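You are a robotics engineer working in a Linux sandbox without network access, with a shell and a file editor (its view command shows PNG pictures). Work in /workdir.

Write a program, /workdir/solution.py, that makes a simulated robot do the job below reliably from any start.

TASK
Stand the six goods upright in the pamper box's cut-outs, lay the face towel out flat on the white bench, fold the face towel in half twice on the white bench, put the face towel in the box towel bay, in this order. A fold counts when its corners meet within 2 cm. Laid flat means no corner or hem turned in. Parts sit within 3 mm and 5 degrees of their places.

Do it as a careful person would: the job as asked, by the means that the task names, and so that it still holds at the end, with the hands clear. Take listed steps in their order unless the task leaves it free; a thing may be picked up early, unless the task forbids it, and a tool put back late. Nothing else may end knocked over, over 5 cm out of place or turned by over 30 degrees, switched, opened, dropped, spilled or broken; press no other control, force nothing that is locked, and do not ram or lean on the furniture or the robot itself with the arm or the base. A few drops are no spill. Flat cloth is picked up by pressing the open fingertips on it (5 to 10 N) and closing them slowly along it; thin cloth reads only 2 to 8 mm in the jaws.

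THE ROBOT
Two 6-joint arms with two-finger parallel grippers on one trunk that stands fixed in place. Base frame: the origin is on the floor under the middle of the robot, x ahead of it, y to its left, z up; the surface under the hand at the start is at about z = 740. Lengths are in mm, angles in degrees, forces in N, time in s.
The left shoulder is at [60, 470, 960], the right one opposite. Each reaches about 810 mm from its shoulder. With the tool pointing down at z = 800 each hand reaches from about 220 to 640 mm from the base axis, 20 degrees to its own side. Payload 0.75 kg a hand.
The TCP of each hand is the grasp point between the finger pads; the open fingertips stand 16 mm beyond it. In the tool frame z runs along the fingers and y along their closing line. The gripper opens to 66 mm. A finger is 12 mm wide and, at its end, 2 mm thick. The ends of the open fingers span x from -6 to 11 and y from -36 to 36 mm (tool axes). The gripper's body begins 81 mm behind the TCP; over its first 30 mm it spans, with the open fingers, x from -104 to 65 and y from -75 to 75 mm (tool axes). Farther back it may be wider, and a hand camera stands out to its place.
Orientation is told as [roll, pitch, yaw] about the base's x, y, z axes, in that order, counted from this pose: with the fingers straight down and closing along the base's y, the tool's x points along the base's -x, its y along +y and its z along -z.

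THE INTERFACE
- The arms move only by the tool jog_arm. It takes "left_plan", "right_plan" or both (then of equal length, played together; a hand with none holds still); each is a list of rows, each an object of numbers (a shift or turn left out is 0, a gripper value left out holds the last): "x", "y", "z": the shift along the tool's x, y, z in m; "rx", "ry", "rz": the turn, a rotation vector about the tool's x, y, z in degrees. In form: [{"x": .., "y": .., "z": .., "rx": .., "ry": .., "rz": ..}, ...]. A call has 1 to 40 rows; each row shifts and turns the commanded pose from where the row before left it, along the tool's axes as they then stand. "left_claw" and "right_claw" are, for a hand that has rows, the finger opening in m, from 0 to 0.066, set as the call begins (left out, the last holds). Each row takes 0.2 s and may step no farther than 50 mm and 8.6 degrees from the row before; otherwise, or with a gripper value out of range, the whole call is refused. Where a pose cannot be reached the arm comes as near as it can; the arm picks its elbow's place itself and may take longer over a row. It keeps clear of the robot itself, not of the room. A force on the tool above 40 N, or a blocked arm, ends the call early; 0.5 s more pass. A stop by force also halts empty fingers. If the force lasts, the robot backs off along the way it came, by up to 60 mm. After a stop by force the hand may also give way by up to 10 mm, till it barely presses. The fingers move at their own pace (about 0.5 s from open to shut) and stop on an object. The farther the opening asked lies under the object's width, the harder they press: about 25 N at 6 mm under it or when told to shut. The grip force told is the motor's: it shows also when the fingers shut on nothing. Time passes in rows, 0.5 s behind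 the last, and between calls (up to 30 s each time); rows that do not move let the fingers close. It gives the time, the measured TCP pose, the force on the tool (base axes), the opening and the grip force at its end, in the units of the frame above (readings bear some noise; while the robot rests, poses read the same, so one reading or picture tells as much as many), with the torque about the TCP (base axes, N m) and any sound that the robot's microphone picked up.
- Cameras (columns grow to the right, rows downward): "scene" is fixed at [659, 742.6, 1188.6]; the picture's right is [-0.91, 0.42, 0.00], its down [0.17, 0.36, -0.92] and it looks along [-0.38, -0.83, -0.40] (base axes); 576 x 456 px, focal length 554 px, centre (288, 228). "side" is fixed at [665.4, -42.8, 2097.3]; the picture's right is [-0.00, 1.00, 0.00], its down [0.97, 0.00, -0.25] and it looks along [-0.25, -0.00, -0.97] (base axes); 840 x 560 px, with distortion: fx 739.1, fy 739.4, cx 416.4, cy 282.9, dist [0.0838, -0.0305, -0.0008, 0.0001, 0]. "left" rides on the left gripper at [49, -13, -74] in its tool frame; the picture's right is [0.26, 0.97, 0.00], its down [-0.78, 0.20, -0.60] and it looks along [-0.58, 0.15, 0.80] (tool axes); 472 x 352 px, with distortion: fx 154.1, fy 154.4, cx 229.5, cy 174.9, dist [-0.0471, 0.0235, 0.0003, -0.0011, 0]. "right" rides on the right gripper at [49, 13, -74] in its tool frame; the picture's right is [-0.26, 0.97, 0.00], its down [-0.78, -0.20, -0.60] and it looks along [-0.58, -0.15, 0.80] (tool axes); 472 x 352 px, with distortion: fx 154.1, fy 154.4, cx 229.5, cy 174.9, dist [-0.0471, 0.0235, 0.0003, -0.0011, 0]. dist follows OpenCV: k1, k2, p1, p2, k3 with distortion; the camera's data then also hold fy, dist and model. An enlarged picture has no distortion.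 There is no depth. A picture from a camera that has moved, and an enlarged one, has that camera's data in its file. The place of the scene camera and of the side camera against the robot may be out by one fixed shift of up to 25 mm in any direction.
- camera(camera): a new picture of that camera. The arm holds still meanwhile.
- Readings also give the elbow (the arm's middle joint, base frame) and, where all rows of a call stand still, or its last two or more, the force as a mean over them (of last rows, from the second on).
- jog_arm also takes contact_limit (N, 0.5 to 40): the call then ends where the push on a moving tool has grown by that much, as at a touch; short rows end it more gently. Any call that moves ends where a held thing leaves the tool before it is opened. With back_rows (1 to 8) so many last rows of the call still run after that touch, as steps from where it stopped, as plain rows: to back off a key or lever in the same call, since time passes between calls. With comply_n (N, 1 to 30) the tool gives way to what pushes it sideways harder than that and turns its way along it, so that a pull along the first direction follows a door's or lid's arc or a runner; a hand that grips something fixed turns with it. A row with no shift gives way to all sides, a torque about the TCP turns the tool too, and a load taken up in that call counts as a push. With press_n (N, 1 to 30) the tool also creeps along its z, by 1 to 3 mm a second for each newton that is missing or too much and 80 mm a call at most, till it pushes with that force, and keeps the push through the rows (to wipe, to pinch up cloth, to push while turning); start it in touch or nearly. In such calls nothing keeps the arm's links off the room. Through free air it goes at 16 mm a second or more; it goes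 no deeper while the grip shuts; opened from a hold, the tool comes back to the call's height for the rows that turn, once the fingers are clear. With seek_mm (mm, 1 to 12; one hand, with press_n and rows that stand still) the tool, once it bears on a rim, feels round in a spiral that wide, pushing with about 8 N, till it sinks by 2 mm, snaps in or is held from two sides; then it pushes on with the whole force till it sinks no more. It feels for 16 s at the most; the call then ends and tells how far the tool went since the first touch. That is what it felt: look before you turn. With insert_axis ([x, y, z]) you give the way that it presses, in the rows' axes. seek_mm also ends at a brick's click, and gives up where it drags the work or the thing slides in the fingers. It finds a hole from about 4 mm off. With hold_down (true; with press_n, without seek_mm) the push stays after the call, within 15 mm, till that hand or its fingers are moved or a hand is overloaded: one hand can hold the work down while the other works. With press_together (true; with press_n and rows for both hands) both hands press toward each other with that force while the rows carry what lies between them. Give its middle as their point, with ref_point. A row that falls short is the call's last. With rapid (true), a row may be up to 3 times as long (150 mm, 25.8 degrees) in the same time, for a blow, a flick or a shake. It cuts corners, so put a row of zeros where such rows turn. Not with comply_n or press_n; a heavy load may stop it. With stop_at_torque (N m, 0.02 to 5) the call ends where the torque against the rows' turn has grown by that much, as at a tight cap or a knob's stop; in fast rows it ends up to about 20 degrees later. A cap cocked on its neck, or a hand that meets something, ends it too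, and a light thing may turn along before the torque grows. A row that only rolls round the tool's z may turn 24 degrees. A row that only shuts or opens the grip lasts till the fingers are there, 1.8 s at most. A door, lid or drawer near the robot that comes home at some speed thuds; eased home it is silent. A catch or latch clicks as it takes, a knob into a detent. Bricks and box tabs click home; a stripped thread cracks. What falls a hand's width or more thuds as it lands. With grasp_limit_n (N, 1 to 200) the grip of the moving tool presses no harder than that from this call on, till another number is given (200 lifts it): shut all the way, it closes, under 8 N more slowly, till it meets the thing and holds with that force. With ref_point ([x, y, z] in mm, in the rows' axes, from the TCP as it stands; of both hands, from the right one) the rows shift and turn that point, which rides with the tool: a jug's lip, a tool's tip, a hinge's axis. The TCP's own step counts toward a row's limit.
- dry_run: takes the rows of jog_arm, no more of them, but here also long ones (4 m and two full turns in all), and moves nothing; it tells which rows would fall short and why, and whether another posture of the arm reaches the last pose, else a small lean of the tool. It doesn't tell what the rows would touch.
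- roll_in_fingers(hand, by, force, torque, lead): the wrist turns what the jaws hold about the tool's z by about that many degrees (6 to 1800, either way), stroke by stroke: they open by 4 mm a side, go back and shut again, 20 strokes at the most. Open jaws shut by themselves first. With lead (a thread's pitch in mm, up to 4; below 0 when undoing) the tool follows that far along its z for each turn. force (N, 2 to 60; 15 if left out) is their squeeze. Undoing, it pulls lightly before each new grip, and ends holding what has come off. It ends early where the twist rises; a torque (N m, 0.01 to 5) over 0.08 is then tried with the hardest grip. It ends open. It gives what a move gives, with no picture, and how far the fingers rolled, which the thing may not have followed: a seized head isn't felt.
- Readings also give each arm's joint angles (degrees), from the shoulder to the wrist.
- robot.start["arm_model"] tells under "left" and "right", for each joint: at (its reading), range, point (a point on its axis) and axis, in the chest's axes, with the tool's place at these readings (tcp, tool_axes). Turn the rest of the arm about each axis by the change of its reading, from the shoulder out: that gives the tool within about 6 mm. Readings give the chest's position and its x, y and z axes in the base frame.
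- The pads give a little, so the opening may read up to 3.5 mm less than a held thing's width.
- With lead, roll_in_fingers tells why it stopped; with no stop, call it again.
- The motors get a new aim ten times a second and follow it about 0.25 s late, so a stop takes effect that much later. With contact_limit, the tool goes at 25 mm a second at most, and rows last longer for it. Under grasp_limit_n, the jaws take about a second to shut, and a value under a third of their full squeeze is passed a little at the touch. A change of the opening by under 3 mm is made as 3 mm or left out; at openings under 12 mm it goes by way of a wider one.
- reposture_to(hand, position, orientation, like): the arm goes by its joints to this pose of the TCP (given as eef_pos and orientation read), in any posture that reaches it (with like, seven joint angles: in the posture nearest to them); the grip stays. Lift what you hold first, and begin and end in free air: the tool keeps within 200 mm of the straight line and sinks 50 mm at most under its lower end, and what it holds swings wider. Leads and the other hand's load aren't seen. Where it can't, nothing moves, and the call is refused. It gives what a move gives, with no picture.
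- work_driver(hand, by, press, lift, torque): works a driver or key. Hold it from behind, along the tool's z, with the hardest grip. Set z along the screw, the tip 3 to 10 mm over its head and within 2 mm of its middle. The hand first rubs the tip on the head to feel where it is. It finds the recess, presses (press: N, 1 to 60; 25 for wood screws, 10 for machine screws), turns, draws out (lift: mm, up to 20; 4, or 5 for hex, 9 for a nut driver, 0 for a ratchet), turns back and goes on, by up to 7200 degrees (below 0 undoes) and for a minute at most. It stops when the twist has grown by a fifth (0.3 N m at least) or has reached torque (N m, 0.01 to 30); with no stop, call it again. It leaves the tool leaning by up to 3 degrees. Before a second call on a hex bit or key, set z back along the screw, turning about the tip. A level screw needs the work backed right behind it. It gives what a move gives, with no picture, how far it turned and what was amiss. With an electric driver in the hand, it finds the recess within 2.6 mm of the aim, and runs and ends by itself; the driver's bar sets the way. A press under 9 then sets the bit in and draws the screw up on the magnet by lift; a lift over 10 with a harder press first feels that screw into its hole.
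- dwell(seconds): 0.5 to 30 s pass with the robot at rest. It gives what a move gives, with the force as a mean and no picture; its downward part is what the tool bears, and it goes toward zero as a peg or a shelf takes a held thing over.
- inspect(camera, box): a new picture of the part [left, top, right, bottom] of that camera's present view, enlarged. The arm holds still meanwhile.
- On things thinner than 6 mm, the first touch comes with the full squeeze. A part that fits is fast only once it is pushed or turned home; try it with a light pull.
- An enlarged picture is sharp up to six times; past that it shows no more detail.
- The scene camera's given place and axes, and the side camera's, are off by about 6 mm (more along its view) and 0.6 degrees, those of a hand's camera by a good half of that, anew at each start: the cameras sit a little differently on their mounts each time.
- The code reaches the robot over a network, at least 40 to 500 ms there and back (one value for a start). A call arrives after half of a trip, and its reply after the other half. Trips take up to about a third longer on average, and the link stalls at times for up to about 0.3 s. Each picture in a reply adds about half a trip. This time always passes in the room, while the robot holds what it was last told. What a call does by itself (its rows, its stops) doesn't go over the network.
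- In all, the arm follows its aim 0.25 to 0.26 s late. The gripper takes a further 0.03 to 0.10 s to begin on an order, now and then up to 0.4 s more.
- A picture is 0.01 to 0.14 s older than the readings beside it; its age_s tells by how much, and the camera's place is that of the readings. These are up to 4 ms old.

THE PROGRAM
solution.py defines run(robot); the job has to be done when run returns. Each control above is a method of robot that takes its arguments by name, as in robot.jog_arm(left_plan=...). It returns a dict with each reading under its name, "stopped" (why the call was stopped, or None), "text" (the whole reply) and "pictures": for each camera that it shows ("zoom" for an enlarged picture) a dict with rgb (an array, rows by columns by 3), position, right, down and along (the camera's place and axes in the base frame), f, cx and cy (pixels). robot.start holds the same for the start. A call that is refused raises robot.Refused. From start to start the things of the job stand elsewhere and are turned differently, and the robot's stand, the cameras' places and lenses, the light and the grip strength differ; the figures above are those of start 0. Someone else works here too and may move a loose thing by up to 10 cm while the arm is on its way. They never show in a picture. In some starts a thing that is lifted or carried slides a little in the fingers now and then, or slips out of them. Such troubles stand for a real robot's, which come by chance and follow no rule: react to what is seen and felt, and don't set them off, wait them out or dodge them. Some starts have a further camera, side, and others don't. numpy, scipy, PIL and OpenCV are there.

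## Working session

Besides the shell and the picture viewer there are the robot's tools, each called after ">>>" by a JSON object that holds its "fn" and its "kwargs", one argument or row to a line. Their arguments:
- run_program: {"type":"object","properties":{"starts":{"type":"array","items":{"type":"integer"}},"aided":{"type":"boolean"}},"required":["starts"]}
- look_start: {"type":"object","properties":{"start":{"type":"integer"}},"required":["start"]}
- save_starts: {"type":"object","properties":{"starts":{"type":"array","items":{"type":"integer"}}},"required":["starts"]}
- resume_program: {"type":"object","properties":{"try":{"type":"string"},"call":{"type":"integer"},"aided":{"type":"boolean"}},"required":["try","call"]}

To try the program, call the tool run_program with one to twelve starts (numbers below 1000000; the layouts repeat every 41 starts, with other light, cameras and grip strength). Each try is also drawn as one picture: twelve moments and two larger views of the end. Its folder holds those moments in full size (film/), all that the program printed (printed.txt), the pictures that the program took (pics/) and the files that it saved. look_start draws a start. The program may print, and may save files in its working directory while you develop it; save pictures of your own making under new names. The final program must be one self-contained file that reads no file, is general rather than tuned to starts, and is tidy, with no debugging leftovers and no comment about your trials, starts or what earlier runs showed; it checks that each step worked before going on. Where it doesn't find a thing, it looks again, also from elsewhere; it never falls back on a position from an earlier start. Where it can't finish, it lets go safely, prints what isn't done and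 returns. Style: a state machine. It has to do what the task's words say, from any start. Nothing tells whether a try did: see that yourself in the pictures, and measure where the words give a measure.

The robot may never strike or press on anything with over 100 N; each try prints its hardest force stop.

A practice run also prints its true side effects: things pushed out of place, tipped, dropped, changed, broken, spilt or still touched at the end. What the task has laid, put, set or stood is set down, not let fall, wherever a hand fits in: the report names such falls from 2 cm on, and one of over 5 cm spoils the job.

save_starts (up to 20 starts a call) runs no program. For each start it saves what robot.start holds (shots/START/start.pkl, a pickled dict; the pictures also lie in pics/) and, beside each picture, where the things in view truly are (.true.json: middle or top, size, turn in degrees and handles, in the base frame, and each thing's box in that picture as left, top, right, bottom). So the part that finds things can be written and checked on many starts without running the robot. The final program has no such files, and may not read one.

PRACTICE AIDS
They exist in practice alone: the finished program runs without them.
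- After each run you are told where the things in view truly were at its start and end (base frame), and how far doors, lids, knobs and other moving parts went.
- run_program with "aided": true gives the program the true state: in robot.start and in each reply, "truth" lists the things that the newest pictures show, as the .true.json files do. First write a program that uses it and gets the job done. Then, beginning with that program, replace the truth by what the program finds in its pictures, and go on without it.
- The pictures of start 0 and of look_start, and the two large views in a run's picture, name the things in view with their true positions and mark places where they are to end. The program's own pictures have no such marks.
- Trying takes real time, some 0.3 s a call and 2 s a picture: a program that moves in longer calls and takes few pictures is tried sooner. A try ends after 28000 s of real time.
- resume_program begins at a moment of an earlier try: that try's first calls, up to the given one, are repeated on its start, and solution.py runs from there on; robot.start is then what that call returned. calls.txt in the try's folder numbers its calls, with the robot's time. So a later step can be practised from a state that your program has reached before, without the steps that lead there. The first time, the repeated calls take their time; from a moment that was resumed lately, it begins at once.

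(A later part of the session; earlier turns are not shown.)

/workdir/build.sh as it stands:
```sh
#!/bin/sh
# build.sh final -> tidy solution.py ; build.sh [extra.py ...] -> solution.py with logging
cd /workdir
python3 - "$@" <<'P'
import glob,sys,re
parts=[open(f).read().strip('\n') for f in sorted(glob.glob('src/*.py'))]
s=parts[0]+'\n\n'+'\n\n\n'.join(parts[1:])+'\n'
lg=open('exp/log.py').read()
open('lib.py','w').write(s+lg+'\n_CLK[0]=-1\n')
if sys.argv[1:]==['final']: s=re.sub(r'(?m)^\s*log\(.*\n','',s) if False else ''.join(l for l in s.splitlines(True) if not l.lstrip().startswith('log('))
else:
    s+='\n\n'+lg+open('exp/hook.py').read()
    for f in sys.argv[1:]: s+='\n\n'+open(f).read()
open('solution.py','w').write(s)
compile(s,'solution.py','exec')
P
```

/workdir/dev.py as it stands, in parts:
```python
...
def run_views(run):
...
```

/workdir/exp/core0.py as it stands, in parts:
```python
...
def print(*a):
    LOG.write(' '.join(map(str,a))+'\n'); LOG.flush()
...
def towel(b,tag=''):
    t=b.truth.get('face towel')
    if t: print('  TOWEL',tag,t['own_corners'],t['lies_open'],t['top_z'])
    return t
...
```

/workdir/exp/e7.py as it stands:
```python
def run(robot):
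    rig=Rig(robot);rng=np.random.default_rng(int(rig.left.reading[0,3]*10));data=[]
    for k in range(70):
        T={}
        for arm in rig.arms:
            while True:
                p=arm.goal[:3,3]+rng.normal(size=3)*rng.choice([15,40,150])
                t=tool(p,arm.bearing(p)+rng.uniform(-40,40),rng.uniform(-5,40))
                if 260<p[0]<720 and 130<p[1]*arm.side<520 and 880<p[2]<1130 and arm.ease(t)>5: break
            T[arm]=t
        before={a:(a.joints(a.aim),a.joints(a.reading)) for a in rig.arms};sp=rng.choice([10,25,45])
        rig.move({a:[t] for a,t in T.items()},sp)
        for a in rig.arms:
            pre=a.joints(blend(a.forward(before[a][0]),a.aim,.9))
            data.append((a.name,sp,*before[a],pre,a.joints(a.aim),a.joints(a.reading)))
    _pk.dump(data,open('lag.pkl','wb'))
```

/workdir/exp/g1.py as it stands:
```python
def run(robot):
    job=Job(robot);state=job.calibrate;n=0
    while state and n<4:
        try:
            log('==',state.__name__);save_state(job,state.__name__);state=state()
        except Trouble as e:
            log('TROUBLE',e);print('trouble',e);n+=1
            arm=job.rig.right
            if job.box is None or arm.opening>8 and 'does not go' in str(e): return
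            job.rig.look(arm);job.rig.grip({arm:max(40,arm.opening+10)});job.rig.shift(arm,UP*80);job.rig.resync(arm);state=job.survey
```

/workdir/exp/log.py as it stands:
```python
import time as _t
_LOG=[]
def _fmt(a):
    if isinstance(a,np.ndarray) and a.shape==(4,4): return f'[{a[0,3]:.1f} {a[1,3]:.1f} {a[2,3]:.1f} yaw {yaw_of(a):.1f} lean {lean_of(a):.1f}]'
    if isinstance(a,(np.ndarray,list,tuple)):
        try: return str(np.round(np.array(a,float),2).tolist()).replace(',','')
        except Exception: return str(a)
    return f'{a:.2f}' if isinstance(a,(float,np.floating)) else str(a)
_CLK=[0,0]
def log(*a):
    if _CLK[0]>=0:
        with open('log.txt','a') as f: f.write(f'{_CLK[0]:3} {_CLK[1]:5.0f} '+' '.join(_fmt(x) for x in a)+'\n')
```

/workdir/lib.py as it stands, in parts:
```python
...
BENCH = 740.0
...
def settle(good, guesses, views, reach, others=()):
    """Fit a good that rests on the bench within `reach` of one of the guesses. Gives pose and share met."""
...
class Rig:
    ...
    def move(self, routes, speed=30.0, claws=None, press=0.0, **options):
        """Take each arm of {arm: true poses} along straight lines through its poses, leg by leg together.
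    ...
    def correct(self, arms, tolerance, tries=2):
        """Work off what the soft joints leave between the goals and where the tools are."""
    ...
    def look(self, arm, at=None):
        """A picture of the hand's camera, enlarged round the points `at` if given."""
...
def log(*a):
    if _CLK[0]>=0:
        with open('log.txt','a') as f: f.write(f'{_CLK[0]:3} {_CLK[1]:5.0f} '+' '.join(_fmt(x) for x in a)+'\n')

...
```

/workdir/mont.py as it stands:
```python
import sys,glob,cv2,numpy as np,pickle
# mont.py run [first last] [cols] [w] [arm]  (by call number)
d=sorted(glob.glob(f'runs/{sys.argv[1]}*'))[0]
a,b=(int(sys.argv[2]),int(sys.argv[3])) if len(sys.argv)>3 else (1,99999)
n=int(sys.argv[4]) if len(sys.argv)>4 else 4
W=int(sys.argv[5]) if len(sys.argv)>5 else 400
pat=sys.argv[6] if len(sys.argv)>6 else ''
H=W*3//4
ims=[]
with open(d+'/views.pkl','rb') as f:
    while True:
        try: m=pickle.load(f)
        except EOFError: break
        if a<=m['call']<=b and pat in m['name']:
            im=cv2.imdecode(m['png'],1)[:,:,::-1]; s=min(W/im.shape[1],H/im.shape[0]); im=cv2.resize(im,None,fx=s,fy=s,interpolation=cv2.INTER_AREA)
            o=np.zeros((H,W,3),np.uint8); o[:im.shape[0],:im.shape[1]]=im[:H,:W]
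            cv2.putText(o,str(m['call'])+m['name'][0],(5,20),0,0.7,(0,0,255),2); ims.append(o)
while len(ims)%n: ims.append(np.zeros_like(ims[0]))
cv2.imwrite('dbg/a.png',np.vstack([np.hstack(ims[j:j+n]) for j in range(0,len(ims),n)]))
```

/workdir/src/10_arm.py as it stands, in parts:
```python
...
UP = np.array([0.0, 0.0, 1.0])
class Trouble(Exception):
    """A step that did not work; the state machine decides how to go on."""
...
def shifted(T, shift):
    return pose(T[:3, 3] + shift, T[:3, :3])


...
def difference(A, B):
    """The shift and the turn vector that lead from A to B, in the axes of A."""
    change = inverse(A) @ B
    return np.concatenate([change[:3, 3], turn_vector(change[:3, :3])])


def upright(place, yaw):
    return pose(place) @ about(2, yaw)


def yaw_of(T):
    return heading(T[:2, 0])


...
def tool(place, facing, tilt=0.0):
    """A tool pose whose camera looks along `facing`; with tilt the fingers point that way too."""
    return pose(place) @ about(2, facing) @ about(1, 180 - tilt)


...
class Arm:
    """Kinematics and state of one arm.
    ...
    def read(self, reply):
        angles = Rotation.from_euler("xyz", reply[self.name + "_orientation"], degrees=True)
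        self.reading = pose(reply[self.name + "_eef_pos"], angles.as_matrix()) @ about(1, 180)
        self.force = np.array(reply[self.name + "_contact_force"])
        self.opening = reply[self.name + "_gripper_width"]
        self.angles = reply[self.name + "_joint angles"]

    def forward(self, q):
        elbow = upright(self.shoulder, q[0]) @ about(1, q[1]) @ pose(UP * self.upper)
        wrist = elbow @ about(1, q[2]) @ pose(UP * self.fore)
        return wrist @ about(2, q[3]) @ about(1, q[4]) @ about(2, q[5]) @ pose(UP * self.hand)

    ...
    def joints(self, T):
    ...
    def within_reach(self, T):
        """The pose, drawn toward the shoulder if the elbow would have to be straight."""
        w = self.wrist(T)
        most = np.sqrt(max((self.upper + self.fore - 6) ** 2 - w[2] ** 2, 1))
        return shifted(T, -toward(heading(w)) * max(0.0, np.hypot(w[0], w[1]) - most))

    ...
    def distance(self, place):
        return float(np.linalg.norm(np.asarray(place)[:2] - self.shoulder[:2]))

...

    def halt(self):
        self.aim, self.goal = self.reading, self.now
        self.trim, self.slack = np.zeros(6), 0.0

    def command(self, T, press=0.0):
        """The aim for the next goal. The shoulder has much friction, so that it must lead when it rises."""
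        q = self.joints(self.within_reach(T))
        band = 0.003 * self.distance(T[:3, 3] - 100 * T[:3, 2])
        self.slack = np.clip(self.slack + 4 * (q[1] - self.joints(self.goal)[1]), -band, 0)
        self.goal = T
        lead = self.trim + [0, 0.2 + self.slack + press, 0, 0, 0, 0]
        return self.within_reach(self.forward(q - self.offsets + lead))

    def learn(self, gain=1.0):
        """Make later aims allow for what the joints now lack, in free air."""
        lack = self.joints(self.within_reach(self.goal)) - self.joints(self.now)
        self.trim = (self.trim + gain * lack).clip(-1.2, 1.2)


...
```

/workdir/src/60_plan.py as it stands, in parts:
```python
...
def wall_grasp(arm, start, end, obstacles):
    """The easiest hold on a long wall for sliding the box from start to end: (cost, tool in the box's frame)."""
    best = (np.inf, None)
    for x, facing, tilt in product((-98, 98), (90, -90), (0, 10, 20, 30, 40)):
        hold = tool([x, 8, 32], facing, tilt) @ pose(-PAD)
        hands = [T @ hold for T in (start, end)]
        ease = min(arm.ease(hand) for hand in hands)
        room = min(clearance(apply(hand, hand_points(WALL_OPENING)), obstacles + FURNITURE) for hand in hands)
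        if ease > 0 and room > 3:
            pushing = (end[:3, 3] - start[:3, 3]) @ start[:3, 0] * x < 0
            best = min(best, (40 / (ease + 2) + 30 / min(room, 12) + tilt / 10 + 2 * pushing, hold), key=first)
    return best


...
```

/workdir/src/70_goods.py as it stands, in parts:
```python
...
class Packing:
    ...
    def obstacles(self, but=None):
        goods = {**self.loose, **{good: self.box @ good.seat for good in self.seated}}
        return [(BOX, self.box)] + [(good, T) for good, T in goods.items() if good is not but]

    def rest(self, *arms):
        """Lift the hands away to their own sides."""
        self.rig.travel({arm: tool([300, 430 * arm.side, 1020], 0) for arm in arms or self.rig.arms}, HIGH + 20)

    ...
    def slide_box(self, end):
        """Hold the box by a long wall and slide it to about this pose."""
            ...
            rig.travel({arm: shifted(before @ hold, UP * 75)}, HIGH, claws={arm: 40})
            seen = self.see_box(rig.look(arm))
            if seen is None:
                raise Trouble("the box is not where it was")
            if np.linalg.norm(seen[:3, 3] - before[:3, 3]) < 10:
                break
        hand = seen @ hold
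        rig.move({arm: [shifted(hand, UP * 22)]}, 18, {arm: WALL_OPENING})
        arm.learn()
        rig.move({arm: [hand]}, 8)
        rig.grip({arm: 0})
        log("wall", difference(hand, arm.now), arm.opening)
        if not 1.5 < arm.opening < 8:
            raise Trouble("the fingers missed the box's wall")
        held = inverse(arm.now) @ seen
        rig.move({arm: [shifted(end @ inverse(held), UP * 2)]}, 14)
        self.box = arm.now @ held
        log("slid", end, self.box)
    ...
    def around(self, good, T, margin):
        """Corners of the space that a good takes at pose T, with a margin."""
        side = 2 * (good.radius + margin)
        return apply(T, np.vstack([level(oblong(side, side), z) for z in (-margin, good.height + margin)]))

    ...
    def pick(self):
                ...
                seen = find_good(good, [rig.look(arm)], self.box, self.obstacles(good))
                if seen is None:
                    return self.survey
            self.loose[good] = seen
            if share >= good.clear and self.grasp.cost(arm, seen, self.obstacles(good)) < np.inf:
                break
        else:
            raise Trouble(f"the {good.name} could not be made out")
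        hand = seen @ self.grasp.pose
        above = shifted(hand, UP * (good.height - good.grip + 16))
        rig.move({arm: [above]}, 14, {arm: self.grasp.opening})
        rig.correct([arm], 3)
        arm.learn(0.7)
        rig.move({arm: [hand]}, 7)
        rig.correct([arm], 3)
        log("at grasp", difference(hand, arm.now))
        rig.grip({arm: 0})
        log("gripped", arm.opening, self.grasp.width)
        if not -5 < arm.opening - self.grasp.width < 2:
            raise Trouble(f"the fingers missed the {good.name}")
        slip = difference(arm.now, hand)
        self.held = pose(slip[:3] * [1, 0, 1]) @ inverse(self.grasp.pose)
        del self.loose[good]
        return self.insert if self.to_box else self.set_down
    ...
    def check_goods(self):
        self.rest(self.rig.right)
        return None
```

```bash
cd /workdir && for s in 5 4 8; do echo $s; grep -E 'hover|dipped|wall|upright|bottom|seated|TROU|STOP' runs/019_start$s/log.txt | cut -c11-130; done | head -120
```

```text
5
wall [-0.16 0.61 -0.21 -0.06 -0.01 0.11] 3.60
TROUBLE the fingers missed the butter tin
wall [0.19 0.0 -0.2 0.02 0.18 -0.0] 3.60
hover [-4.05 2.32 -8.95 0.28 1.23 0.19]
hover [-1.86 0.69 -3.45 -0.0 0.58 0.3]
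dipped [-1.62 0.97 -7.51 -0.19 0.4 -0.04]
wall [-1.71 0.09 -8.26 -0.16 0.44 -0.32]
upright 0 butter tin [-3.73 0.66 -14.74 -0.35 0.59 -0.1]
bottom butter tin [-2.8 0.77 -18.37 -0.09 -0.3 -0.23]
seated butter tin [0.2 -0.41 -0.41 -0.03 -0.42 -0.05] 0.67 123
hover [-5.91 1.76 -7.86 0.52 1.34 0.42]
hover [-1.92 -3.04 -3.59 -0.31 0.18 -0.3]
dipped [-3.01 1.14 -6.65 -0.3 0.72 0.18]
wall [-2.95 -0.91 -7.1 -0.39 0.49 -0.35]
upright 0 beeswax candle [-4.43 1.43 -12.41 -0.61 0.44 -0.06]
bottom beeswax candle [-4.24 1.26 -17.89 -0.5 0.24 -0.13]
seated beeswax candle [0.17 0.09 -1.21 -0.05 -0.18 0.89] 0.78 94
hover [-3.11 4.15 -8.76 1.07 0.63 0.37]
hover [-4.43 3.69 -8.68 0.54 0.58 -0.3]
dipped [-2.73 2.68 -4.12 0.41 0.73 0.02]
wall [-1.31 -0.29 -3.91 -0.06 0.42 -0.19]
upright 0 guest soap [0.21 1.61 -8.97 -0.28 0.47 0.07]
bottom guest soap [0.2 1.03 -15.87 -0.28 0.28 0.08]
seated guest soap [-0.02 0.14 -0.62 0.38 0.41 -0.54] 0.91 113
hover [-7.33 2.07 -12.11 0.17 1.41 0.24]
hover [-2.65 -1.01 -3.36 -0.07 0.68 0.17]
dipped [-0.69 0.15 -4.86 -0.12 0.39 0.09]
wall [-0.59 -0.83 -7.2 -0.2 0.46 -0.22]
upright 0 lip balm [0.44 -0.51 -8.2 -0.59 0.09 0.14]
bottom lip balm [1.23 -0.92 -18.8 -0.39 0.1 0.01]
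seated lip balm [0.38 -0.17 0.24 -0.35 -0.13 -0.0] 0.85 109
hover [-5.83 2.7 -10.72 0.56 0.85 -0.19]
hover [-2.73 2.67 -5.24 0.77 0.45 -0.08]
dipped [-2.06 2.13 -4.4 1.04 0.21 -0.23]
wall [-1.46 -0.51 -5.86 0.75 -0.01 0.08]
upright 0 bath oil bottle [-1.81 -1.38 -10.5 0.73 -0.35 0.06]
bottom bath oil bottle [-1.96 -1.71 -18.97 0.22 0.05 0.05]
seated bath oil bottle [0.24 -0.49 -2.79 0.5 0.14 -0.34] 0.78 134
hover [-6.63 -0.52 -9.37 0.27 1.33 0.27]
hover [-4.79 -2.0 -3.5 -0.29 1.04 0.06]
dipped [1.04 0.81 -3.04 -0.21 -0.14 -0.13]
wall [0.12 -0.45 -6.58 -0.49 0.08 -0.31]
upright 0 salts tube [1.41 0.22 -10.02 -0.82 -0.02 -0.18]
bottom salts tube [1.31 0.19 -17.63 -0.45 -0.01 0.28]
seated salts tube [-0.29 0.1 -0.32 -0.56 -0.29 0.03] 0.81 124
4
wall [2.63 -1.41 2.2 0.55 -0.1 -0.28] 3.60
hover [-7.21 2.23 -13.29 0.44 1.35 0.32]
hover [-2.56 -1.59 -4.59 -0.32 0.68 -0.0]
dipped [-0.22 0.66 -4.92 -0.1 0.35 -0.25]
wall [-0.61 0.03 -6.62 -0.08 0.44 -0.53]
upright 0 butter tin [0.79 2.24 -7.42 -0.59 0.37 0.16]
bottom butter tin [1.23 2.19 -17.11 -0.52 0.28 0.01]
seated butter tin [0.61 0.47 0.23 -0.23 -0.35 0.1] 0.78 142
hover [-4.65 2.83 -8.82 0.54 1.13 0.18]
hover [-2.63 -1.19 -4.37 -0.25 0.54 0.06]
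dipped [-1.43 0.31 -4.07 0.13 0.37 -0.08]
wall [-3.15 0.04 -4.83 -0.07 0.35 -0.37]
upright 0 beeswax candle [-4.35 1.95 -12.35 -0.45 0.48 -0.3]
bottom beeswax candle [-4.3 1.73 -17.35 -0.32 0.05 0.11]
seated beeswax candle [0.0 0.24 -1.05 -0.04 -0.14 0.63] 0.83 101
hover [-0.62 5.68 -7.73 1.11 0.36 0.22]
hover [0.18 2.05 -3.08 0.3 0.09 0.15]
dipped [0.05 0.36 -2.99 -0.11 -0.08 0.06]
wall [-1.02 0.85 -4.72 -0.12 0.38 -0.77]
upright 0 guest soap [-1.55 3.98 -13.39 0.36 0.54 -0.18]
bottom guest soap [-1.66 3.38 -16.53 0.03 0.26 -0.13]
seated guest soap [-0.16 -0.49 -1.03 0.25 0.14 -0.35] 0.86 107
hover [-3.63 4.53 -6.67 0.5 0.86 0.29]
hover [-1.34 1.35 -2.19 0.11 0.37 0.17]
dipped [-0.39 1.84 -5.15 0.1 0.26 0.16]
wall [-1.18 -0.17 -7.0 -0.27 0.31 -0.22]
upright 0 lip balm [-2.39 0.25 -13.26 -0.45 0.51 -0.12]
bottom lip balm [-2.52 -0.33 -18.62 -0.38 0.3 -0.19]
seated lip balm [-0.12 -0.85 -1.15 -0.14 -0.17 0.01] 0.91 116
hover [-5.43 -3.22 -9.04 -0.87 1.07 -0.02]
hover [-2.15 -0.59 -3.71 -0.18 0.33 -0.1]
dipped [-0.43 -0.66 -4.38 0.06 0.09 -0.16]
wall [-3.59 -2.36 -3.3 0.22 -0.15 0.1]
upright 0 bath oil bottle [-4.88 -3.98 -13.48 0.08 0.69 -0.08]
bottom bath oil bottle [-4.6 -3.81 -18.34 0.26 0.2 -0.24]
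seated bath oil bottle [0.83 -0.26 -2.49 0.05 0.3 -0.03] 0.80 138
hover [-3.02 2.15 -4.87 0.27 0.85 0.3]
hover [-1.67 0.16 -2.08 -0.13 0.55 0.25]
dipped [-1.01 1.02 -3.7 0.06 0.02 -0.48]
wall [-1.55 -0.02 -6.89 -0.02 0.12 -0.8]
upright 0 salts tube [-2.95 0.12 -12.59 -0.52 0.19 -0.59]
bottom salts tube [-2.83 -0.08 -16.92 -0.28 0.06 -0.32]
seated salts tube [-0.41 -0.4 -0.3 -0.6 -0.03 -0.0] 0.81 123
8
wall [1.13 -1.19 0.91 -0.02 -0.0 0.19] 3.80
hover [-3.32 3.4 -7.41 0.4 0.97 0.51]
hover [-3.27 1.89 -4.77 0.16 0.59 0.16]
dipped [-1.59 -0.24 -5.14 -0.27 0.31 -0.26]
wall [-1.04 -0.63 -5.9 -0.25 0.13 -0.48]
upright 0 butter tin [-3.09 1.26 -13.31 -0.5 0.63 -0.43]
bottom butter tin [-2.4 1.18 -17.93 -0.3 0.03 -0.32]
seated butter tin [0.37 0.07 0.52 -0.15 -0.41 -0.02] 0.76 139
hover [-5.02 1.17 -8.19 0.32 1.19 0.04]
hover [-1.95 -1.02 -4.13 -0.23 0.27 -0.05]
dipped [-1.34 -0.27 -3.42 -0.01 0.16 0.08]
wall [-2.33 -0.74 -4.89 -0.13 0.19 -0.22]
upright 0 beeswax candle [-5.09 2.0 -11.55 -0.17 0.44 0.01]
bottom beeswax candle [-5.13 1.67 -17.26 -0.15 -0.06 -0.05]
seated beeswax candle [-0.08 -0.47 -1.13 0.21 0.04 0.9] 0.90 107
hover [-5.6 4.29 -10.51 0.91 1.05 0.28]
hover [-1.53 2.47 -2.88 0.6 0.16 -0.27]
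dipped [-0.44 0.57 -3.44 0.63 -0.27 -0.32]
wall [-0.72 -2.06 -6.39 0.42 -0.27 0.02]
upright 0 guest soap [0.29 -2.73 -8.92 0.5 -0.26 -0.06]
bottom guest soap [0.91 -3.32 -17.61 0.17 -0.18 -0.16]
seated guest soap [-0.21 -0.23 -0.65 0.38 0.55 -0.57] 0.86 96
hover [-5.02 2.74 -8.19 0.44 1.01 0.48]
hover [-2.37 -0.33 -4.08 -0.12 0.47 0.06]
dipped [-0.78 -0.33 -4.28 -0.2 0.17 -0.01]
wall [-0.69 -0.56 -6.11 -0.19 0.22 -0.21]
upright 0 lip balm [-1.24 0.54 -10.11 -0.43 0.29 -0.24]
bottom lip balm [-1.34 0.36 -17.94 -0.23 0.3 0.11]
seated lip balm [-0.07 -0.22 -0.73 -0.22 -0.08 -0.01] 0.90 114
```

```bash
cd /workdir && grep -B8 -A3 TROUBLE runs/019_start5/log.txt | cut -c1-150; sed -i 's/rig=Rig(robot);rng/rig=Rig(robot);rig.resync(*rig.arms);rng/; s/range(70)/range(60)/; s/\[10,25,45\]/[7,18,30]/' exp/e7.py && ./build.sh exp/e7.py
```

```text
 62   112 box [0.08 0.09 -0.98 0.12 0.06 -0.17] 0.97 291
 62   112 slid to [412.6 -4.0 740.0 yaw -86.9 lean 0.0]
 62   112 == choose
 62   112 == pick
 62   112 plan butter tin False 8.13 0 50.00
 64   119 close butter tin [-0.13 -3.31 0.0 0.0 0.0 0.0] 0.78
 69   125 at grasp [-1.62 -0.36 0.02 0.11 -0.39 0.08]
 70   127 gripped 0.00 50.00
 70   127 TROUBLE the fingers missed the butter tin
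 74   132 == survey
 82   143 box [-1.23 2.63 -1.02 0.12 -0.11 -0.1] 0.99 327
 82   143 found salts tube [328.7 -238.5 740.0 yaw 0.0 lean 0.0]
```

>>> {"fn": "run_program", "kwargs": {
  "starts": [5,8,4,10]
}}

```text
start 5: the program ran to its end; ended at 188 s after 62 calls; force stops 0; side effects: none; picture: runs/020_start5/film.png
truly, at the start (base frame, mm): pamper box middle [464.0, -1.0, 760.0], turned -87.0 degrees; lip balm middle [507.0, -383.0, 773.0], turned 5.0 degrees; guest soap middle [393.0, -423.0, 764.0], turned -166.0 degrees; salts tube middle [324.0, -238.0, 784.0], turned -110.0 degrees; butter tin middle [355.0, -163.0, 761.0], turned -119.0 degrees; bath oil bottle middle [658.0, -205.0, 781.0], turned -142.0 degrees; beeswax candle middle [376.0, -356.0, 764.0], turned -78.0 degrees; face towel middle [394.0, 273.0, 763.0], its own corners [[468.0, 318.0, 752.0], [416.0, 238.0, 743.0], [464.0, 256.0, 743.0], [292.0, 358.0, 743.0]], 22% lying open; white bench top [590.0, 60.0, 740.0], turned -90.0 degrees; box towel bay top [400.0, -4.0, 744.0], turned -87.0 degrees
truly, at the end (base frame, mm): pamper box middle [464.0, -1.0, 760.0], turned -87.0 degrees; lip balm middle [507.0, -383.0, 773.0], turned 5.0 degrees; guest soap middle [393.0, -423.0, 764.0], turned -166.0 degrees; salts tube middle [324.0, -238.0, 784.0], turned -110.0 degrees; butter tin middle [355.0, -163.0, 761.0], turned -119.0 degrees; bath oil bottle middle [658.0, -205.0, 781.0], turned -142.0 degrees; beeswax candle middle [376.0, -356.0, 764.0], turned -78.0 degrees; face towel middle [394.0, 273.0, 763.0], its own corners [[468.0, 318.0, 752.0], [416.0, 238.0, 743.0], [464.0, 256.0, 743.0], [292.0, 358.0, 743.0]], 22% lying open; white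 bench top [590.0, 60.0, 740.0], turned -90.0 degrees; box towel bay top [400.0, -4.0, 744.0], turned -87.0 degrees

start 8: the program ran to its end; ended at 171 s after 62 calls; force stops 0; side effects: none; picture: runs/020_start8/film.png
truly, at the start (base frame, mm): pamper box middle [474.0, -78.0, 760.0], turned -82.0 degrees; lip balm middle [486.0, -422.0, 773.0], turned 49.0 degrees; guest soap middle [663.0, -289.0, 764.0], turned 147.0 degrees; salts tube middle [286.0, -436.0, 784.0], turned -45.0 degrees; butter tin middle [377.0, -262.0, 761.0], turned -143.0 degrees; bath oil bottle middle [475.0, -325.0, 781.0], turned -140.0 degrees; beeswax candle middle [560.0, -409.0, 764.0], turned 61.0 degrees; face towel middle [373.0, 201.0, 763.0], its own corners [[449.0, 217.0, 749.0], [386.0, 157.0, 742.0], [443.0, 166.0, 743.0], [289.0, 297.0, 743.0]], 22% lying open; white bench top [540.0, 10.0, 740.0], turned -90.0 degrees; box towel bay top [410.0, -87.0, 744.0], turned -82.0 degrees
truly, at the end (base frame, mm): pamper box middle [474.0, -78.0, 760.0], turned -82.0 degrees; lip balm middle [486.0, -422.0, 773.0], turned 49.0 degrees; guest soap middle [663.0, -289.0, 764.0], turned 147.0 degrees; salts tube middle [286.0, -436.0, 784.0], turned -45.0 degrees; butter tin middle [377.0, -262.0, 761.0], turned -143.0 degrees; bath oil bottle middle [475.0, -325.0, 781.0], turned -140.0 degrees; beeswax candle middle [560.0, -409.0, 764.0], turned 61.0 degrees; face towel middle [373.0, 201.0, 763.0], its own corners [[449.0, 217.0, 749.0], [386.0, 157.0, 742.0], [443.0, 166.0, 743.0], [289.0, 297.0, 743.0]], 22% lying open; white bench top [540.0, 10.0, 740.0], turned -90.0 degrees; box towel bay top [410.0, -87.0, 744.0], turned -82.0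 degrees

start 4: the program ran to its end; ended at 193 s after 63 calls; force stops 0; side effects: none; picture: runs/020_start4/film.png
truly, at the start (base frame, mm): pamper box middle [449.0, -92.0, 760.0], turned -83.0 degrees; lip balm middle [232.0, -186.0, 773.0], turned 138.0 degrees; guest soap middle [407.0, -486.0, 764.0], turned -143.0 degrees; salts tube middle [445.0, -289.0, 784.0], turned 47.0 degrees; butter tin middle [658.0, -370.0, 761.0], turned 170.0 degrees; bath oil bottle middle [322.0, -346.0, 781.0], turned 32.0 degrees; beeswax candle middle [435.0, -405.0, 764.0], turned -100.0 degrees; face towel middle [442.0, 225.0, 764.0], its own corners [[518.0, 259.0, 751.0], [459.0, 185.0, 743.0], [515.0, 202.0, 743.0], [343.0, 317.0, 743.0]], 23% lying open; white bench top [540.0, -40.0, 740.0], turned -90.0 degrees; box towel bay top [385.0, -100.0, 744.0], turned -83.0 degrees
truly, at the end (base frame, mm): pamper box middle [449.0, -92.0, 760.0], turned -83.0 degrees; lip balm middle [232.0, -186.0, 773.0], turned 138.0 degrees; guest soap middle [407.0, -486.0, 764.0], turned -143.0 degrees; salts tube middle [445.0, -289.0, 784.0], turned 47.0 degrees; butter tin middle [658.0, -370.0, 761.0], turned 170.0 degrees; bath oil bottle middle [322.0, -346.0, 781.0], turned 32.0 degrees; beeswax candle middle [435.0, -405.0, 764.0], turned -100.0 degrees; face towel middle [442.0, 225.0, 764.0], its own corners [[518.0, 259.0, 751.0], [459.0, 185.0, 743.0], [515.0, 202.0, 743.0], [343.0, 317.0, 743.0]], 23% lying open; white bench top [540.0, -40.0, 740.0], turned -90.0 degrees; box towel bay top [385.0, -100.0, 744.0], turned -83.0 degrees

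start 10: the program ran to its end; ended at 188 s after 63 calls; force stops 0; side effects: none; picture: runs/020_start10/film.png
truly, at the start (base frame, mm): pamper box middle [480.0, 20.0, 760.0], turned 82.0 degrees; lip balm middle [229.0, -290.0, 773.0], turned -151.0 degrees; guest soap middle [294.0, -252.0, 764.0], turned 32.0 degrees; salts tube middle [583.0, -337.0, 784.0], turned -112.0 degrees; butter tin middle [478.0, -181.0, 761.0], turned -3.0 degrees; bath oil bottle middle [584.0, -167.0, 781.0], turned 57.0 degrees; beeswax candle middle [403.0, -284.0, 764.0], turned -17.0 degrees; face towel middle [334.0, 350.0, 763.0], its own corners [[415.0, 362.0, 768.0], [341.0, 301.0, 743.0], [400.0, 303.0, 743.0], [265.0, 464.0, 743.0]], 24% lying open; white bench top [490.0, 110.0, 740.0], turned -90.0 degrees; box towel bay top [545.0, 11.0, 744.0], turned 82.0 degrees
truly, at the end (base frame, mm): pamper box middle [480.0, 20.0, 760.0], turned 82.0 degrees; lip balm middle [229.0, -290.0, 773.0], turned -151.0 degrees; guest soap middle [294.0, -252.0, 764.0], turned 32.0 degrees; salts tube middle [583.0, -337.0, 784.0], turned -112.0 degrees; butter tin middle [478.0, -181.0, 761.0], turned -3.0 degrees; bath oil bottle middle [584.0, -167.0, 781.0], turned 57.0 degrees; beeswax candle middle [403.0, -284.0, 764.0], turned -17.0 degrees; face towel middle [334.0, 350.0, 763.0], its own corners [[415.0, 362.0, 768.0], [341.0, 301.0, 743.0], [400.0, 303.0, 743.0], [265.0, 464.0, 743.0]], 24% lying open; white bench top [490.0, 110.0, 740.0], turned -90.0 degrees; box towel bay top [545.0, 11.0, 744.0], turned 82.0 degrees
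```

```bash
cd /workdir && cat > t3.py <<'E'
import pickle,numpy as np
np.set_printoptions(precision=2,suppress=True,linewidth=150)
for s in (5,8,4,10):
    D=pickle.load(open(f'runs/020_start{s}/lag.pkl','rb'))
    for h in('left','right'):
        d=[x for x in D if x[0]==h];a0,r0,pre,a,r=[np.array([x[i] for x in d]) for i in range(2,7)]
        fore=300*np.sin(np.radians(r[:,1]+r[:,2]))+100*np.sin(np.radians(r[:,1]+r[:,2]+r[:,4]))
        reach=306*np.sin(np.radians(r[:,1]))+fore;lag=a-r;mv=r-r0;out=[]
        for sg in(1,-1):
            k=(mv[:,1]*sg>1)&((a-pre)[:,1]*sg>0);c=np.polyfit(reach[k],lag[k,1],1);out+=[np.polyval(c,300),np.polyval(c,550),np.std(lag[k,1]-np.polyval(c,reach[k]))]
        print(s,h[0],'sh dn/up @300,550,sd',np.array(out),' others +/-',*[np.array([np.median(lag[mv[:,j]*sg>1,j]) for sg in(1,-1)]) for j in(0,2,3,4,5)])
E
python3 t3.py
```

```text
5 l sh dn/up @300,550,sd [ 0.07 -0.54  0.17 -0.86 -2.05  0.13]  others +/- [ 0.08 -0.29] [-0.15 -0.92] [ 0.22 -0.23] [ 0.17 -0.31] [ 0.14 -0.22]
5 r sh dn/up @300,550,sd [-0.22 -0.16  0.18 -1.01 -2.1   0.14]  others +/- [ 0.11 -0.28] [-0.02 -0.84] [ 0.27 -0.17] [ 0.28 -0.31] [ 0.14 -0.44]
8 l sh dn/up @300,550,sd [-0.01 -0.24  0.13 -1.   -2.23  0.16]  others +/- [ 0.23 -0.03] [-0.09 -1.01] [ 0.04 -0.25] [ 0.28 -0.19] [ 0.35 -0.07]
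8 r sh dn/up @300,550,sd [-0.12 -0.23  0.15 -0.97 -2.23  0.13]  others +/- [ 0.28 -0.15] [-0.3  -1.25] [ 0.09 -0.2 ] [0.53 0.02] [ 0.31 -0.11]
4 l sh dn/up @300,550,sd [-0.07 -0.31  0.12 -1.03 -2.08  0.19]  others +/- [ 0.2  -0.14] [-0.1  -0.91] [ 0.06 -0.39] [ 0.29 -0.2 ] [ 0.31 -0.03]
4 r sh dn/up @300,550,sd [ 0.17 -0.19  0.15 -0.96 -1.99  0.12]  others +/- [ 0.11 -0.12] [-0.18 -1.29] [ 0.23 -0.07] [ 0.41 -0.21] [ 0.16 -0.36]
10 l sh dn/up @300,550,sd [-0.14 -0.33  0.19 -1.14 -2.35  0.17]  others +/- [0.25 0.  ] [ 0.02 -0.84] [ 0.13 -0.15] [ 0.22 -0.43] [ 0.54 -0.06]
10 r sh dn/up @300,550,sd [ 0.02 -0.31  0.19 -0.93 -2.12  0.19]  others +/- [ 0.06 -0.16] [-0.08 -1.2 ] [ 0.32 -0.11] [ 0.3  -0.29] [ 0.14 -0.27]
```

```bash
cd /workdir && grep 'found butter' runs/019_start5/log.txt; python3 - <<'E'
s=open('/workdir/src/10_arm.py').read()
a=s.index("    def halt(");b=s.index("    def learn(")
s=s[:a]+'''    def halt(self):
        self.aim, self.goal = self.reading, self.now
        self.trim, self.slack = np.zeros(6), np.zeros(6)

    def command(self, T, press=0.0):
        """The aim for the next goal: each joint is told to lead by what weight and friction take away."""
        q = self.joints(self.within_reach(T))
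        lever = self.distance(T[:3, 3] - 100 * T[:3, 2]) / 1000
        lead = np.array([0.15, 0.26 - lever + press, -0.11, 0.2, 0.27, 0.22])
        play = np.array([0.28, 3.6 * lever - 0.13, 0.9, 0.36, 0.48, 0.45])
        self.slack = np.clip(self.slack + 5 * (q - self.joints(self.within_reach(self.goal))), -play, 0)
        self.goal = T
        return self.within_reach(self.forward(q - self.offsets + lead + self.slack + self.trim))

'''+s[b:]
open('/workdir/src/10_arm.py','w').write(s)
E
```

```text
 43    73 found butter tin [358.1 -161.0 740.0 yaw 0.0 lean 0.0]
 82   143 found butter tin [453.6 -148.5 740.0 yaw 0.0 lean 0.0]
```

```bash
cd /workdir && python3 - <<'E'
s=open('/workdir/src/70_goods.py').read()
a=s.index("        hand = seen @ self.grasp.pose\n        above");b=s.index('        log("at grasp"')
s=s[:a]+'''        rig.move({arm: [shifted(seen @ self.grasp.pose, UP * (good.height - good.grip + 18))]}, 14, {arm: self.grasp.opening})
        arm.learn(0.6)
        seen, share = settle(good, [seen], [rig.look(arm, self.around(good, seen, 10))], 4, self.obstacles(good))
        log("last", difference(self.loose[good], seen), share)
        if share < good.clear:
            raise Trouble(f"the {good.name} is no longer where it was")
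        hand = seen @ self.grasp.pose
        rig.move({arm: [shifted(hand, UP * (good.height - good.grip + 10)), hand]}, 6)
        rig.correct([arm], 3)
'''+s[b:]
s=s.replace('''        self.rest(self.rig.right)
        return None''','''        return self.park_box

    def park_box(self):
        """Slide the box to the right, so that both hands have room for the towel."""
        self.slide_box(upright([np.clip(self.box[0, 3], self.front + 170, 520), -410, BENCH], yaw_of(self.box)))
        self.rest(self.rig.right)
        return None''')
s=s.replace("arm.learn(0.7)","arm.learn(0.5)").replace("arm.learn()\n","arm.learn(0.6)\n")
open('/workdir/src/70_goods.py','w').write(s)
s=open('/workdir/src/60_plan.py').read()
s=s.replace("tool([x, 8, 32]","tool([x, 12, 32]")
open('/workdir/src/60_plan.py','w').write(s)
E
sed -i 's/^    while state and n<4:/    while state and n<5:/' exp/g1.py; echo "    save_state(job,'end')" >> exp/g1.py
./build.sh exp/g1.py
```

```text
(no output)
```

>>> {"fn": "run_program", "kwargs": {
  "starts": [4,10,12,19,32,40]
}}

```text
start 4: the program ran to its end; ended at 383 s after 240 calls; force stops 0; side effects: none; picture: runs/021_start4/film.png
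truly, at the start (base frame, mm): pamper box middle [449.0, -92.0, 760.0], turned -83.0 degrees; lip balm middle [232.0, -186.0, 773.0], turned 138.0 degrees; guest soap middle [407.0, -486.0, 764.0], turned -143.0 degrees; salts tube middle [445.0, -289.0, 784.0], turned 47.0 degrees; butter tin middle [658.0, -370.0, 761.0], turned 170.0 degrees; bath oil bottle middle [322.0, -346.0, 781.0], turned 32.0 degrees; beeswax candle middle [435.0, -405.0, 764.0], turned -100.0 degrees; face towel middle [442.0, 225.0, 764.0], its own corners [[518.0, 259.0, 751.0], [459.0, 185.0, 743.0], [515.0, 202.0, 743.0], [343.0, 317.0, 743.0]], 23% lying open; white bench top [540.0, -40.0, 740.0], turned -90.0 degrees; box towel bay top [385.0, -100.0, 744.0], turned -83.0 degrees
truly, at the end (base frame, mm): pamper box middle [420.0, -410.0, 760.0], turned -81.0 degrees; lip balm middle [473.0, -335.0, 787.0], turned 124.0 degrees; guest soap middle [484.0, -398.0, 778.0], turned -81.0 degrees; salts tube middle [495.0, -463.0, 798.0], turned 56.0 degrees; butter tin middle [535.0, -330.0, 775.0], turned -174.0 degrees; bath oil bottle middle [545.0, -390.0, 795.0], turned 100.0 degrees; beeswax candle middle [555.0, -450.0, 778.0], turned -81.0 degrees; face towel middle [442.0, 225.0, 764.0], its own corners [[518.0, 259.0, 751.0], [459.0, 185.0, 743.0], [515.0, 202.0, 743.0], [343.0, 317.0, 743.0]], 23% lying open; white bench top [540.0, -40.0, 740.0], turned -90.0 degrees; box towel bay top [356.0, -420.0, 744.0], turned -81.0 degrees
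trouble the lip balm is no longer where it was
trouble the lip balm is no longer where it was
trouble the lip balm is no longer where it was
trouble the lip balm is no longer where it was

start 10: the program ran to its end; ended at 273 s after 176 calls; force stops 0; side effects: none; picture: runs/021_start10/film.png
truly, at the start (base frame, mm): pamper box middle [480.0, 20.0, 760.0], turned 82.0 degrees; lip balm middle [229.0, -290.0, 773.0], turned -151.0 degrees; guest soap middle [294.0, -252.0, 764.0], turned 32.0 degrees; salts tube middle [583.0, -337.0, 784.0], turned -112.0 degrees; butter tin middle [478.0, -181.0, 761.0], turned -3.0 degrees; bath oil bottle middle [584.0, -167.0, 781.0], turned 57.0 degrees; beeswax candle middle [403.0, -284.0, 764.0], turned -17.0 degrees; face towel middle [334.0, 350.0, 763.0], its own corners [[415.0, 362.0, 768.0], [341.0, 301.0, 743.0], [400.0, 303.0, 743.0], [265.0, 464.0, 743.0]], 24% lying open; white bench top [490.0, 110.0, 740.0], turned -90.0 degrees; box towel bay top [545.0, 11.0, 744.0], turned 82.0 degrees
truly, at the end (base frame, mm): pamper box middle [399.0, -409.0, 760.0], turned 80.0 degrees; lip balm middle [324.0, -462.0, 787.0], turned -146.0 degrees; guest soap middle [334.0, -400.0, 778.0], turned 80.0 degrees; salts tube middle [345.0, -334.0, 798.0], turned -53.0 degrees; butter tin middle [264.0, -447.0, 775.0], turned -5.0 degrees; bath oil bottle middle [273.0, -387.0, 795.0], turned 79.0 degrees; beeswax candle middle [284.0, -327.0, 778.0], turned 19.0 degrees; face towel middle [334.0, 350.0, 763.0], its own corners [[415.0, 362.0, 768.0], [341.0, 301.0, 743.0], [400.0, 303.0, 743.0], [265.0, 464.0, 743.0]], 24% lying open; white bench top [490.0, 110.0, 740.0], turned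 -90.0 degrees; box towel bay top [463.0, -420.0, 744.0], turned 80.0 degrees

start 12: the program ran to its end; ended at 253 s after 176 calls; force stops 0; side effects: none; picture: runs/021_start12/film.png
truly, at the start (base frame, mm): pamper box middle [587.0, -73.0, 760.0], turned 71.0 degrees; lip balm middle [577.0, -432.0, 773.0], turned -151.0 degrees; guest soap middle [245.0, -323.0, 764.0], turned 73.0 degrees; salts tube middle [307.0, -195.0, 784.0], turned -129.0 degrees; butter tin middle [539.0, -340.0, 761.0], turned 76.0 degrees; bath oil bottle middle [611.0, -296.0, 781.0], turned 73.0 degrees; beeswax candle middle [460.0, -342.0, 764.0], turned -115.0 degrees; face towel middle [426.0, 229.0, 762.0], its own corners [[502.0, 314.0, 749.0], [434.0, 190.0, 743.0], [476.0, 159.0, 743.0], [368.0, 350.0, 743.0]], 24% lying open; white bench top [540.0, 10.0, 740.0], turned -90.0 degrees; box towel bay top [648.0, -94.0, 744.0], turned 71.0 degrees
truly, at the end (base frame, mm): pamper box middle [515.0, -411.0, 760.0], turned 71.0 degrees; lip balm middle [431.0, -453.0, 787.0], turned -118.0 degrees; guest soap middle [452.0, -392.0, 778.0], turned 71.0 degrees; salts tube middle [475.0, -329.0, 798.0], turned -142.0 degrees; butter tin middle [375.0, -427.0, 775.0], turned 95.0 degrees; bath oil bottle middle [395.0, -369.0, 795.0], turned 160.0 degrees; beeswax candle middle [415.0, -311.0, 778.0], turned -109.0 degrees; face towel middle [426.0, 229.0, 762.0], its own corners [[502.0, 314.0, 749.0], [434.0, 190.0, 743.0], [476.0, 159.0, 743.0], [368.0, 350.0, 743.0]], 24% lying open; white bench top [540.0, 10.0, 740.0], turned -90.0 degrees; box towel bay top [576.0, -433.0, 744.0], turned 71.0 degrees

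start 19: the program ran to its end; ended at 322 s after 202 calls; force stops 0; side effects: none; picture: runs/021_start19/film.png
truly, at the start (base frame, mm): pamper box middle [404.0, -124.0, 760.0], turned -99.0 degrees; lip balm middle [682.0, -197.0, 773.0], turned 157.0 degrees; guest soap middle [362.0, -375.0, 764.0], turned -144.0 degrees; salts tube middle [251.0, -408.0, 784.0], turned 5.0 degrees; butter tin middle [357.0, -453.0, 761.0], turned 172.0 degrees; bath oil bottle middle [269.0, -351.0, 781.0], turned -84.0 degrees; beeswax candle middle [467.0, -352.0, 764.0], turned 6.0 degrees; face towel middle [399.0, 238.0, 761.0], its own corners [[460.0, 265.0, 760.0], [421.0, 197.0, 743.0], [468.0, 228.0, 743.0], [292.0, 339.0, 745.0]], 24% lying open; white bench top [540.0, 10.0, 740.0], turned -90.0 degrees; box towel bay top [340.0, -114.0, 744.0], turned -99.0 degrees
truly, at the end (base frame, mm): pamper box middle [398.0, -408.0, 760.0], turned -97.0 degrees; lip balm middle [471.0, -350.0, 787.0], turned -143.0 degrees; guest soap middle [463.0, -414.0, 778.0], turned -97.0 degrees; salts tube middle [454.0, -480.0, 798.0], turned 37.0 degrees; butter tin middle [532.0, -362.0, 775.0], turned 113.0 degrees; bath oil bottle middle [524.0, -424.0, 795.0], turned -97.0 degrees; beeswax candle middle [516.0, -484.0, 778.0], turned 24.0 degrees; face towel middle [399.0, 238.0, 761.0], its own corners [[460.0, 265.0, 760.0], [421.0, 197.0, 743.0], [468.0, 228.0, 743.0], [292.0, 339.0, 745.0]], 24% lying open; white bench top [540.0, 10.0, 740.0], turned -90.0 degrees; box towel bay top [334.0, -400.0, 744.0], turned -97.0 degrees
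trouble stopped in row 7 (right hand): the held thing left the tool; the commanded pose is now the measured one
trouble there is no way to take the lip balm

start 32: the program ran to its end; ended at 352 s after 220 calls; force stops 0; side effects: none; picture: runs/021_start32/film.png
truly, at the start (base frame, mm): pamper box middle [395.0, 22.0, 760.0], turned -91.0 degrees; lip balm middle [449.0, -179.0, 773.0], turned -155.0 degrees; guest soap middle [390.0, -162.0, 764.0], turned -81.0 degrees; salts tube middle [609.0, -391.0, 784.0], turned 42.0 degrees; butter tin middle [224.0, -266.0, 761.0], turned 28.0 degrees; bath oil bottle middle [538.0, -342.0, 781.0], turned -120.0 degrees; beeswax candle middle [400.0, -348.0, 764.0], turned 132.0 degrees; face towel middle [435.0, 234.0, 762.0], its own corners [[497.0, 267.0, 759.0], [459.0, 196.0, 742.0], [509.0, 210.0, 743.0], [327.0, 331.0, 745.0]], 23% lying open; white bench top [540.0, 60.0, 740.0], turned -90.0 degrees; box towel bay top [330.0, 23.0, 744.0], turned -91.0 degrees
truly, at the end (base frame, mm): pamper box middle [367.0, -409.0, 760.0], turned -89.0 degrees; lip balm middle [431.0, -341.0, 787.0], turned 168.0 degrees; guest soap middle [433.0, -405.0, 778.0], turned -89.0 degrees; salts tube middle [433.0, -473.0, 798.0], turned 65.0 degrees; butter tin middle [493.0, -346.0, 775.0], turned -54.0 degrees; bath oil bottle middle [494.0, -407.0, 795.0], turned 1.0 degrees; beeswax candle middle [495.0, -467.0, 778.0], turned 151.0 degrees; face towel middle [435.0, 234.0, 761.0], its own corners [[497.0, 267.0, 759.0], [459.0, 196.0, 742.0], [509.0, 210.0, 743.0], [327.0, 331.0, 745.0]], 24% lying open; white bench top [540.0, 60.0, 740.0], turned -90.0 degrees; box towel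 bay top [302.0, -410.0, 744.0], turned -89.0 degrees
trouble stopped in row 6 (right hand): the held thing left the tool; the commanded pose is now the measured one
trouble the beeswax candle is no longer where it was

start 40: the program ran to its end; ended at 242 s after 170 calls; force stops 0; side effects: none; picture: runs/021_start40/film.png
truly, at the start (base frame, mm): pamper box middle [614.0, -152.0, 760.0], turned -106.0 degrees; lip balm middle [589.0, -428.0, 773.0], turned 171.0 degrees; guest soap middle [368.0, -472.0, 764.0], turned 68.0 degrees; salts tube middle [693.0, -332.0, 784.0], turned 92.0 degrees; butter tin middle [352.0, -215.0, 761.0], turned 108.0 degrees; bath oil bottle middle [437.0, -372.0, 781.0], turned -107.0 degrees; beeswax candle middle [587.0, -349.0, 764.0], turned 172.0 degrees; face towel middle [464.0, 266.0, 763.0], its own corners [[539.0, 334.0, 771.0], [483.0, 227.0, 743.0], [541.0, 251.0, 743.0], [375.0, 354.0, 743.0]], 24% lying open; white bench top [640.0, 10.0, 740.0], turned -90.0 degrees; box towel bay top [551.0, -134.0, 744.0], turned -106.0 degrees
truly, at the end (base frame, mm): pamper box middle [438.0, -155.0, 760.0], turned -108.0 degrees; lip balm middle [589.0, -428.0, 773.0], turned 171.0 degrees; guest soap middle [368.0, -472.0, 764.0], turned 68.0 degrees; salts tube middle [693.0, -332.0, 784.0], turned 92.0 degrees; butter tin middle [577.0, -135.0, 775.0], turned 31.0 degrees; bath oil bottle middle [437.0, -372.0, 781.0], turned -107.0 degrees; beeswax candle middle [587.0, -349.0, 764.0], turned 172.0 degrees; face towel middle [464.0, 266.0, 763.0], its own corners [[539.0, 334.0, 771.0], [483.0, 227.0, 743.0], [541.0, 251.0, 743.0], [375.0, 354.0, 743.0]], 24% lying open;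 white bench top [640.0, 10.0, 740.0], turned -90.0 degrees; box towel bay top [376.0, -135.0, 744.0], turned -108.0 degrees
trouble the beeswax candle is no longer where it was
trouble the beeswax candle is no longer where it was
trouble the beeswax candle is no longer where it was
trouble the beeswax candle is no longer where it was
trouble the beeswax candle is no longer where it was
```

```bash
cd /workdir; for s in 4 10 12 19 32 40; do echo $s; grep -E 'upright [1-9]|TROU|STOP' runs/021_start$s/log.txt | cut -c1-130; tail -n 4 runs/021_start$s/log.txt | cut -c1-130; done; grep -h hover runs/021_start4/log.txt | head -6
```

```text
4
113   186 TROUBLE the lip balm is no longer where it was
129   210 TROUBLE the lip balm is no longer where it was
145   234 TROUBLE the lip balm is no longer where it was
161   257 TROUBLE the lip balm is no longer where it was
235   372 wall [0.45 -0.27 1.47 0.27 -0.09 -0.01] 3.60
236   376 slid [432.8 -410.0 740.0 yaw -82.4 lean 0.0] [430.0 -407.1 741.7 yaw -81.0 lean 0.2]
239   379 box [0.58 0.04 0.7 0.05 0.02 0.21] 1.00 90
239   379 slid to [430.2 -407.7 740.0 yaw -80.8 lean 0.0]
10
171   261 wall [-0.33 0.62 -0.5 0.04 -0.04 -0.08] 3.60
172   267 slid [401.1 -410.0 740.0 yaw 81.0 lean 0.0] [399.8 -406.7 743.1 yaw 80.4 lean 0.2]
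175   271 box [0.39 -1.37 0.98 -0.12 -0.14 -0.18] 0.82 94
175   271 slid to [401.2 -406.6 740.0 yaw 80.3 lean 0.0]
12
171   243 wall [-1.61 0.44 -0.34 0.17 -0.22 -0.09] 3.70
172   247 slid [520.0 -410.0 740.0 yaw 70.5 lean 0.0] [519.2 -405.8 743.0 yaw 71.1 lean 0.1]
175   250 box [0.43 -0.71 1.51 -0.05 -0.15 -0.26] 0.99 104
175   250 slid to [520.0 -405.7 740.0 yaw 70.8 lean 0.0]
19
 72   122 STOPPED stopped in row 7 (right hand): the held thing left the tool; the commanded pose is now the measured one
 72   122 TROUBLE stopped in row 7 (right hand): the held thing left the tool; the commanded pose is now the measured one
122   193 TROUBLE there is no way to take the lip balm
197   310 wall [0.29 0.77 0.81 -0.06 -0.02 -0.24] 3.80
198   315 slid [406.4 -410.0 740.0 yaw -98.9 lean 0.0] [401.4 -406.1 741.0 yaw -97.3 lean 0.3]
201   319 box [0.43 -1.48 -0.14 0.15 0.09 0.79] 0.94 117
201   319 slid to [399.9 -406.3 740.0 yaw -96.6 lean 0.0]
32
106   175 STOPPED stopped in row 6 (right hand): the held thing left the tool; the commanded pose is now the measured one
106   175 TROUBLE stopped in row 6 (right hand): the held thing left the tool; the commanded pose is now the measured one
122   198 TROUBLE the beeswax candle is no longer where it was
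215   339 wall [-0.23 -0.51 1.46 -0.14 -0.01 0.05] 3.60
216   345 slid [375.3 -410.0 740.0 yaw -90.7 lean 0.0] [372.7 -406.7 741.5 yaw -89.8 lean 0.0]
219   349 box [0.46 -0.7 2.82 0.26 0.4 0.44] 0.99 106
219   349 slid to [372.0 -407.2 740.0 yaw -89.4 lean 0.0]
40
 90   139 TROUBLE the beeswax candle is no longer where it was
109   164 TROUBLE the beeswax candle is no longer where it was
128   188 TROUBLE the beeswax candle is no longer where it was
147   213 TROUBLE the beeswax candle is no longer where it was
166   237 TROUBLE the beeswax candle is no longer where it was
162   234 plan beeswax candle True 10.55 8 43.99
164   236 close beeswax candle [-0.18 -0.13 0.0 0.0 0.0 -1.66] 0.51
166   237 last [-0.3 0.06 0.0 0.0 0.0 -0.49] 0.44
166   237 TROUBLE the beeswax candle is no longer where it was
 62   112 hover [-1.16 4.28 -0.65 0.16 0.38 0.15]
 63   113 hover [-0.15 1.16 -0.72 -0.01 -0.0 -0.08]
 81   140 hover [-0.26 2.94 -0.93 0.44 0.09 0.09]
 82   141 hover [-0.89 0.49 -1.43 -0.17 0.19 0.09]
100   170 hover [1.13 1.08 -0.6 0.35 -0.0 0.05]
101   171 hover [0.49 0.7 0.02 0.05 0.11 0.12]
```

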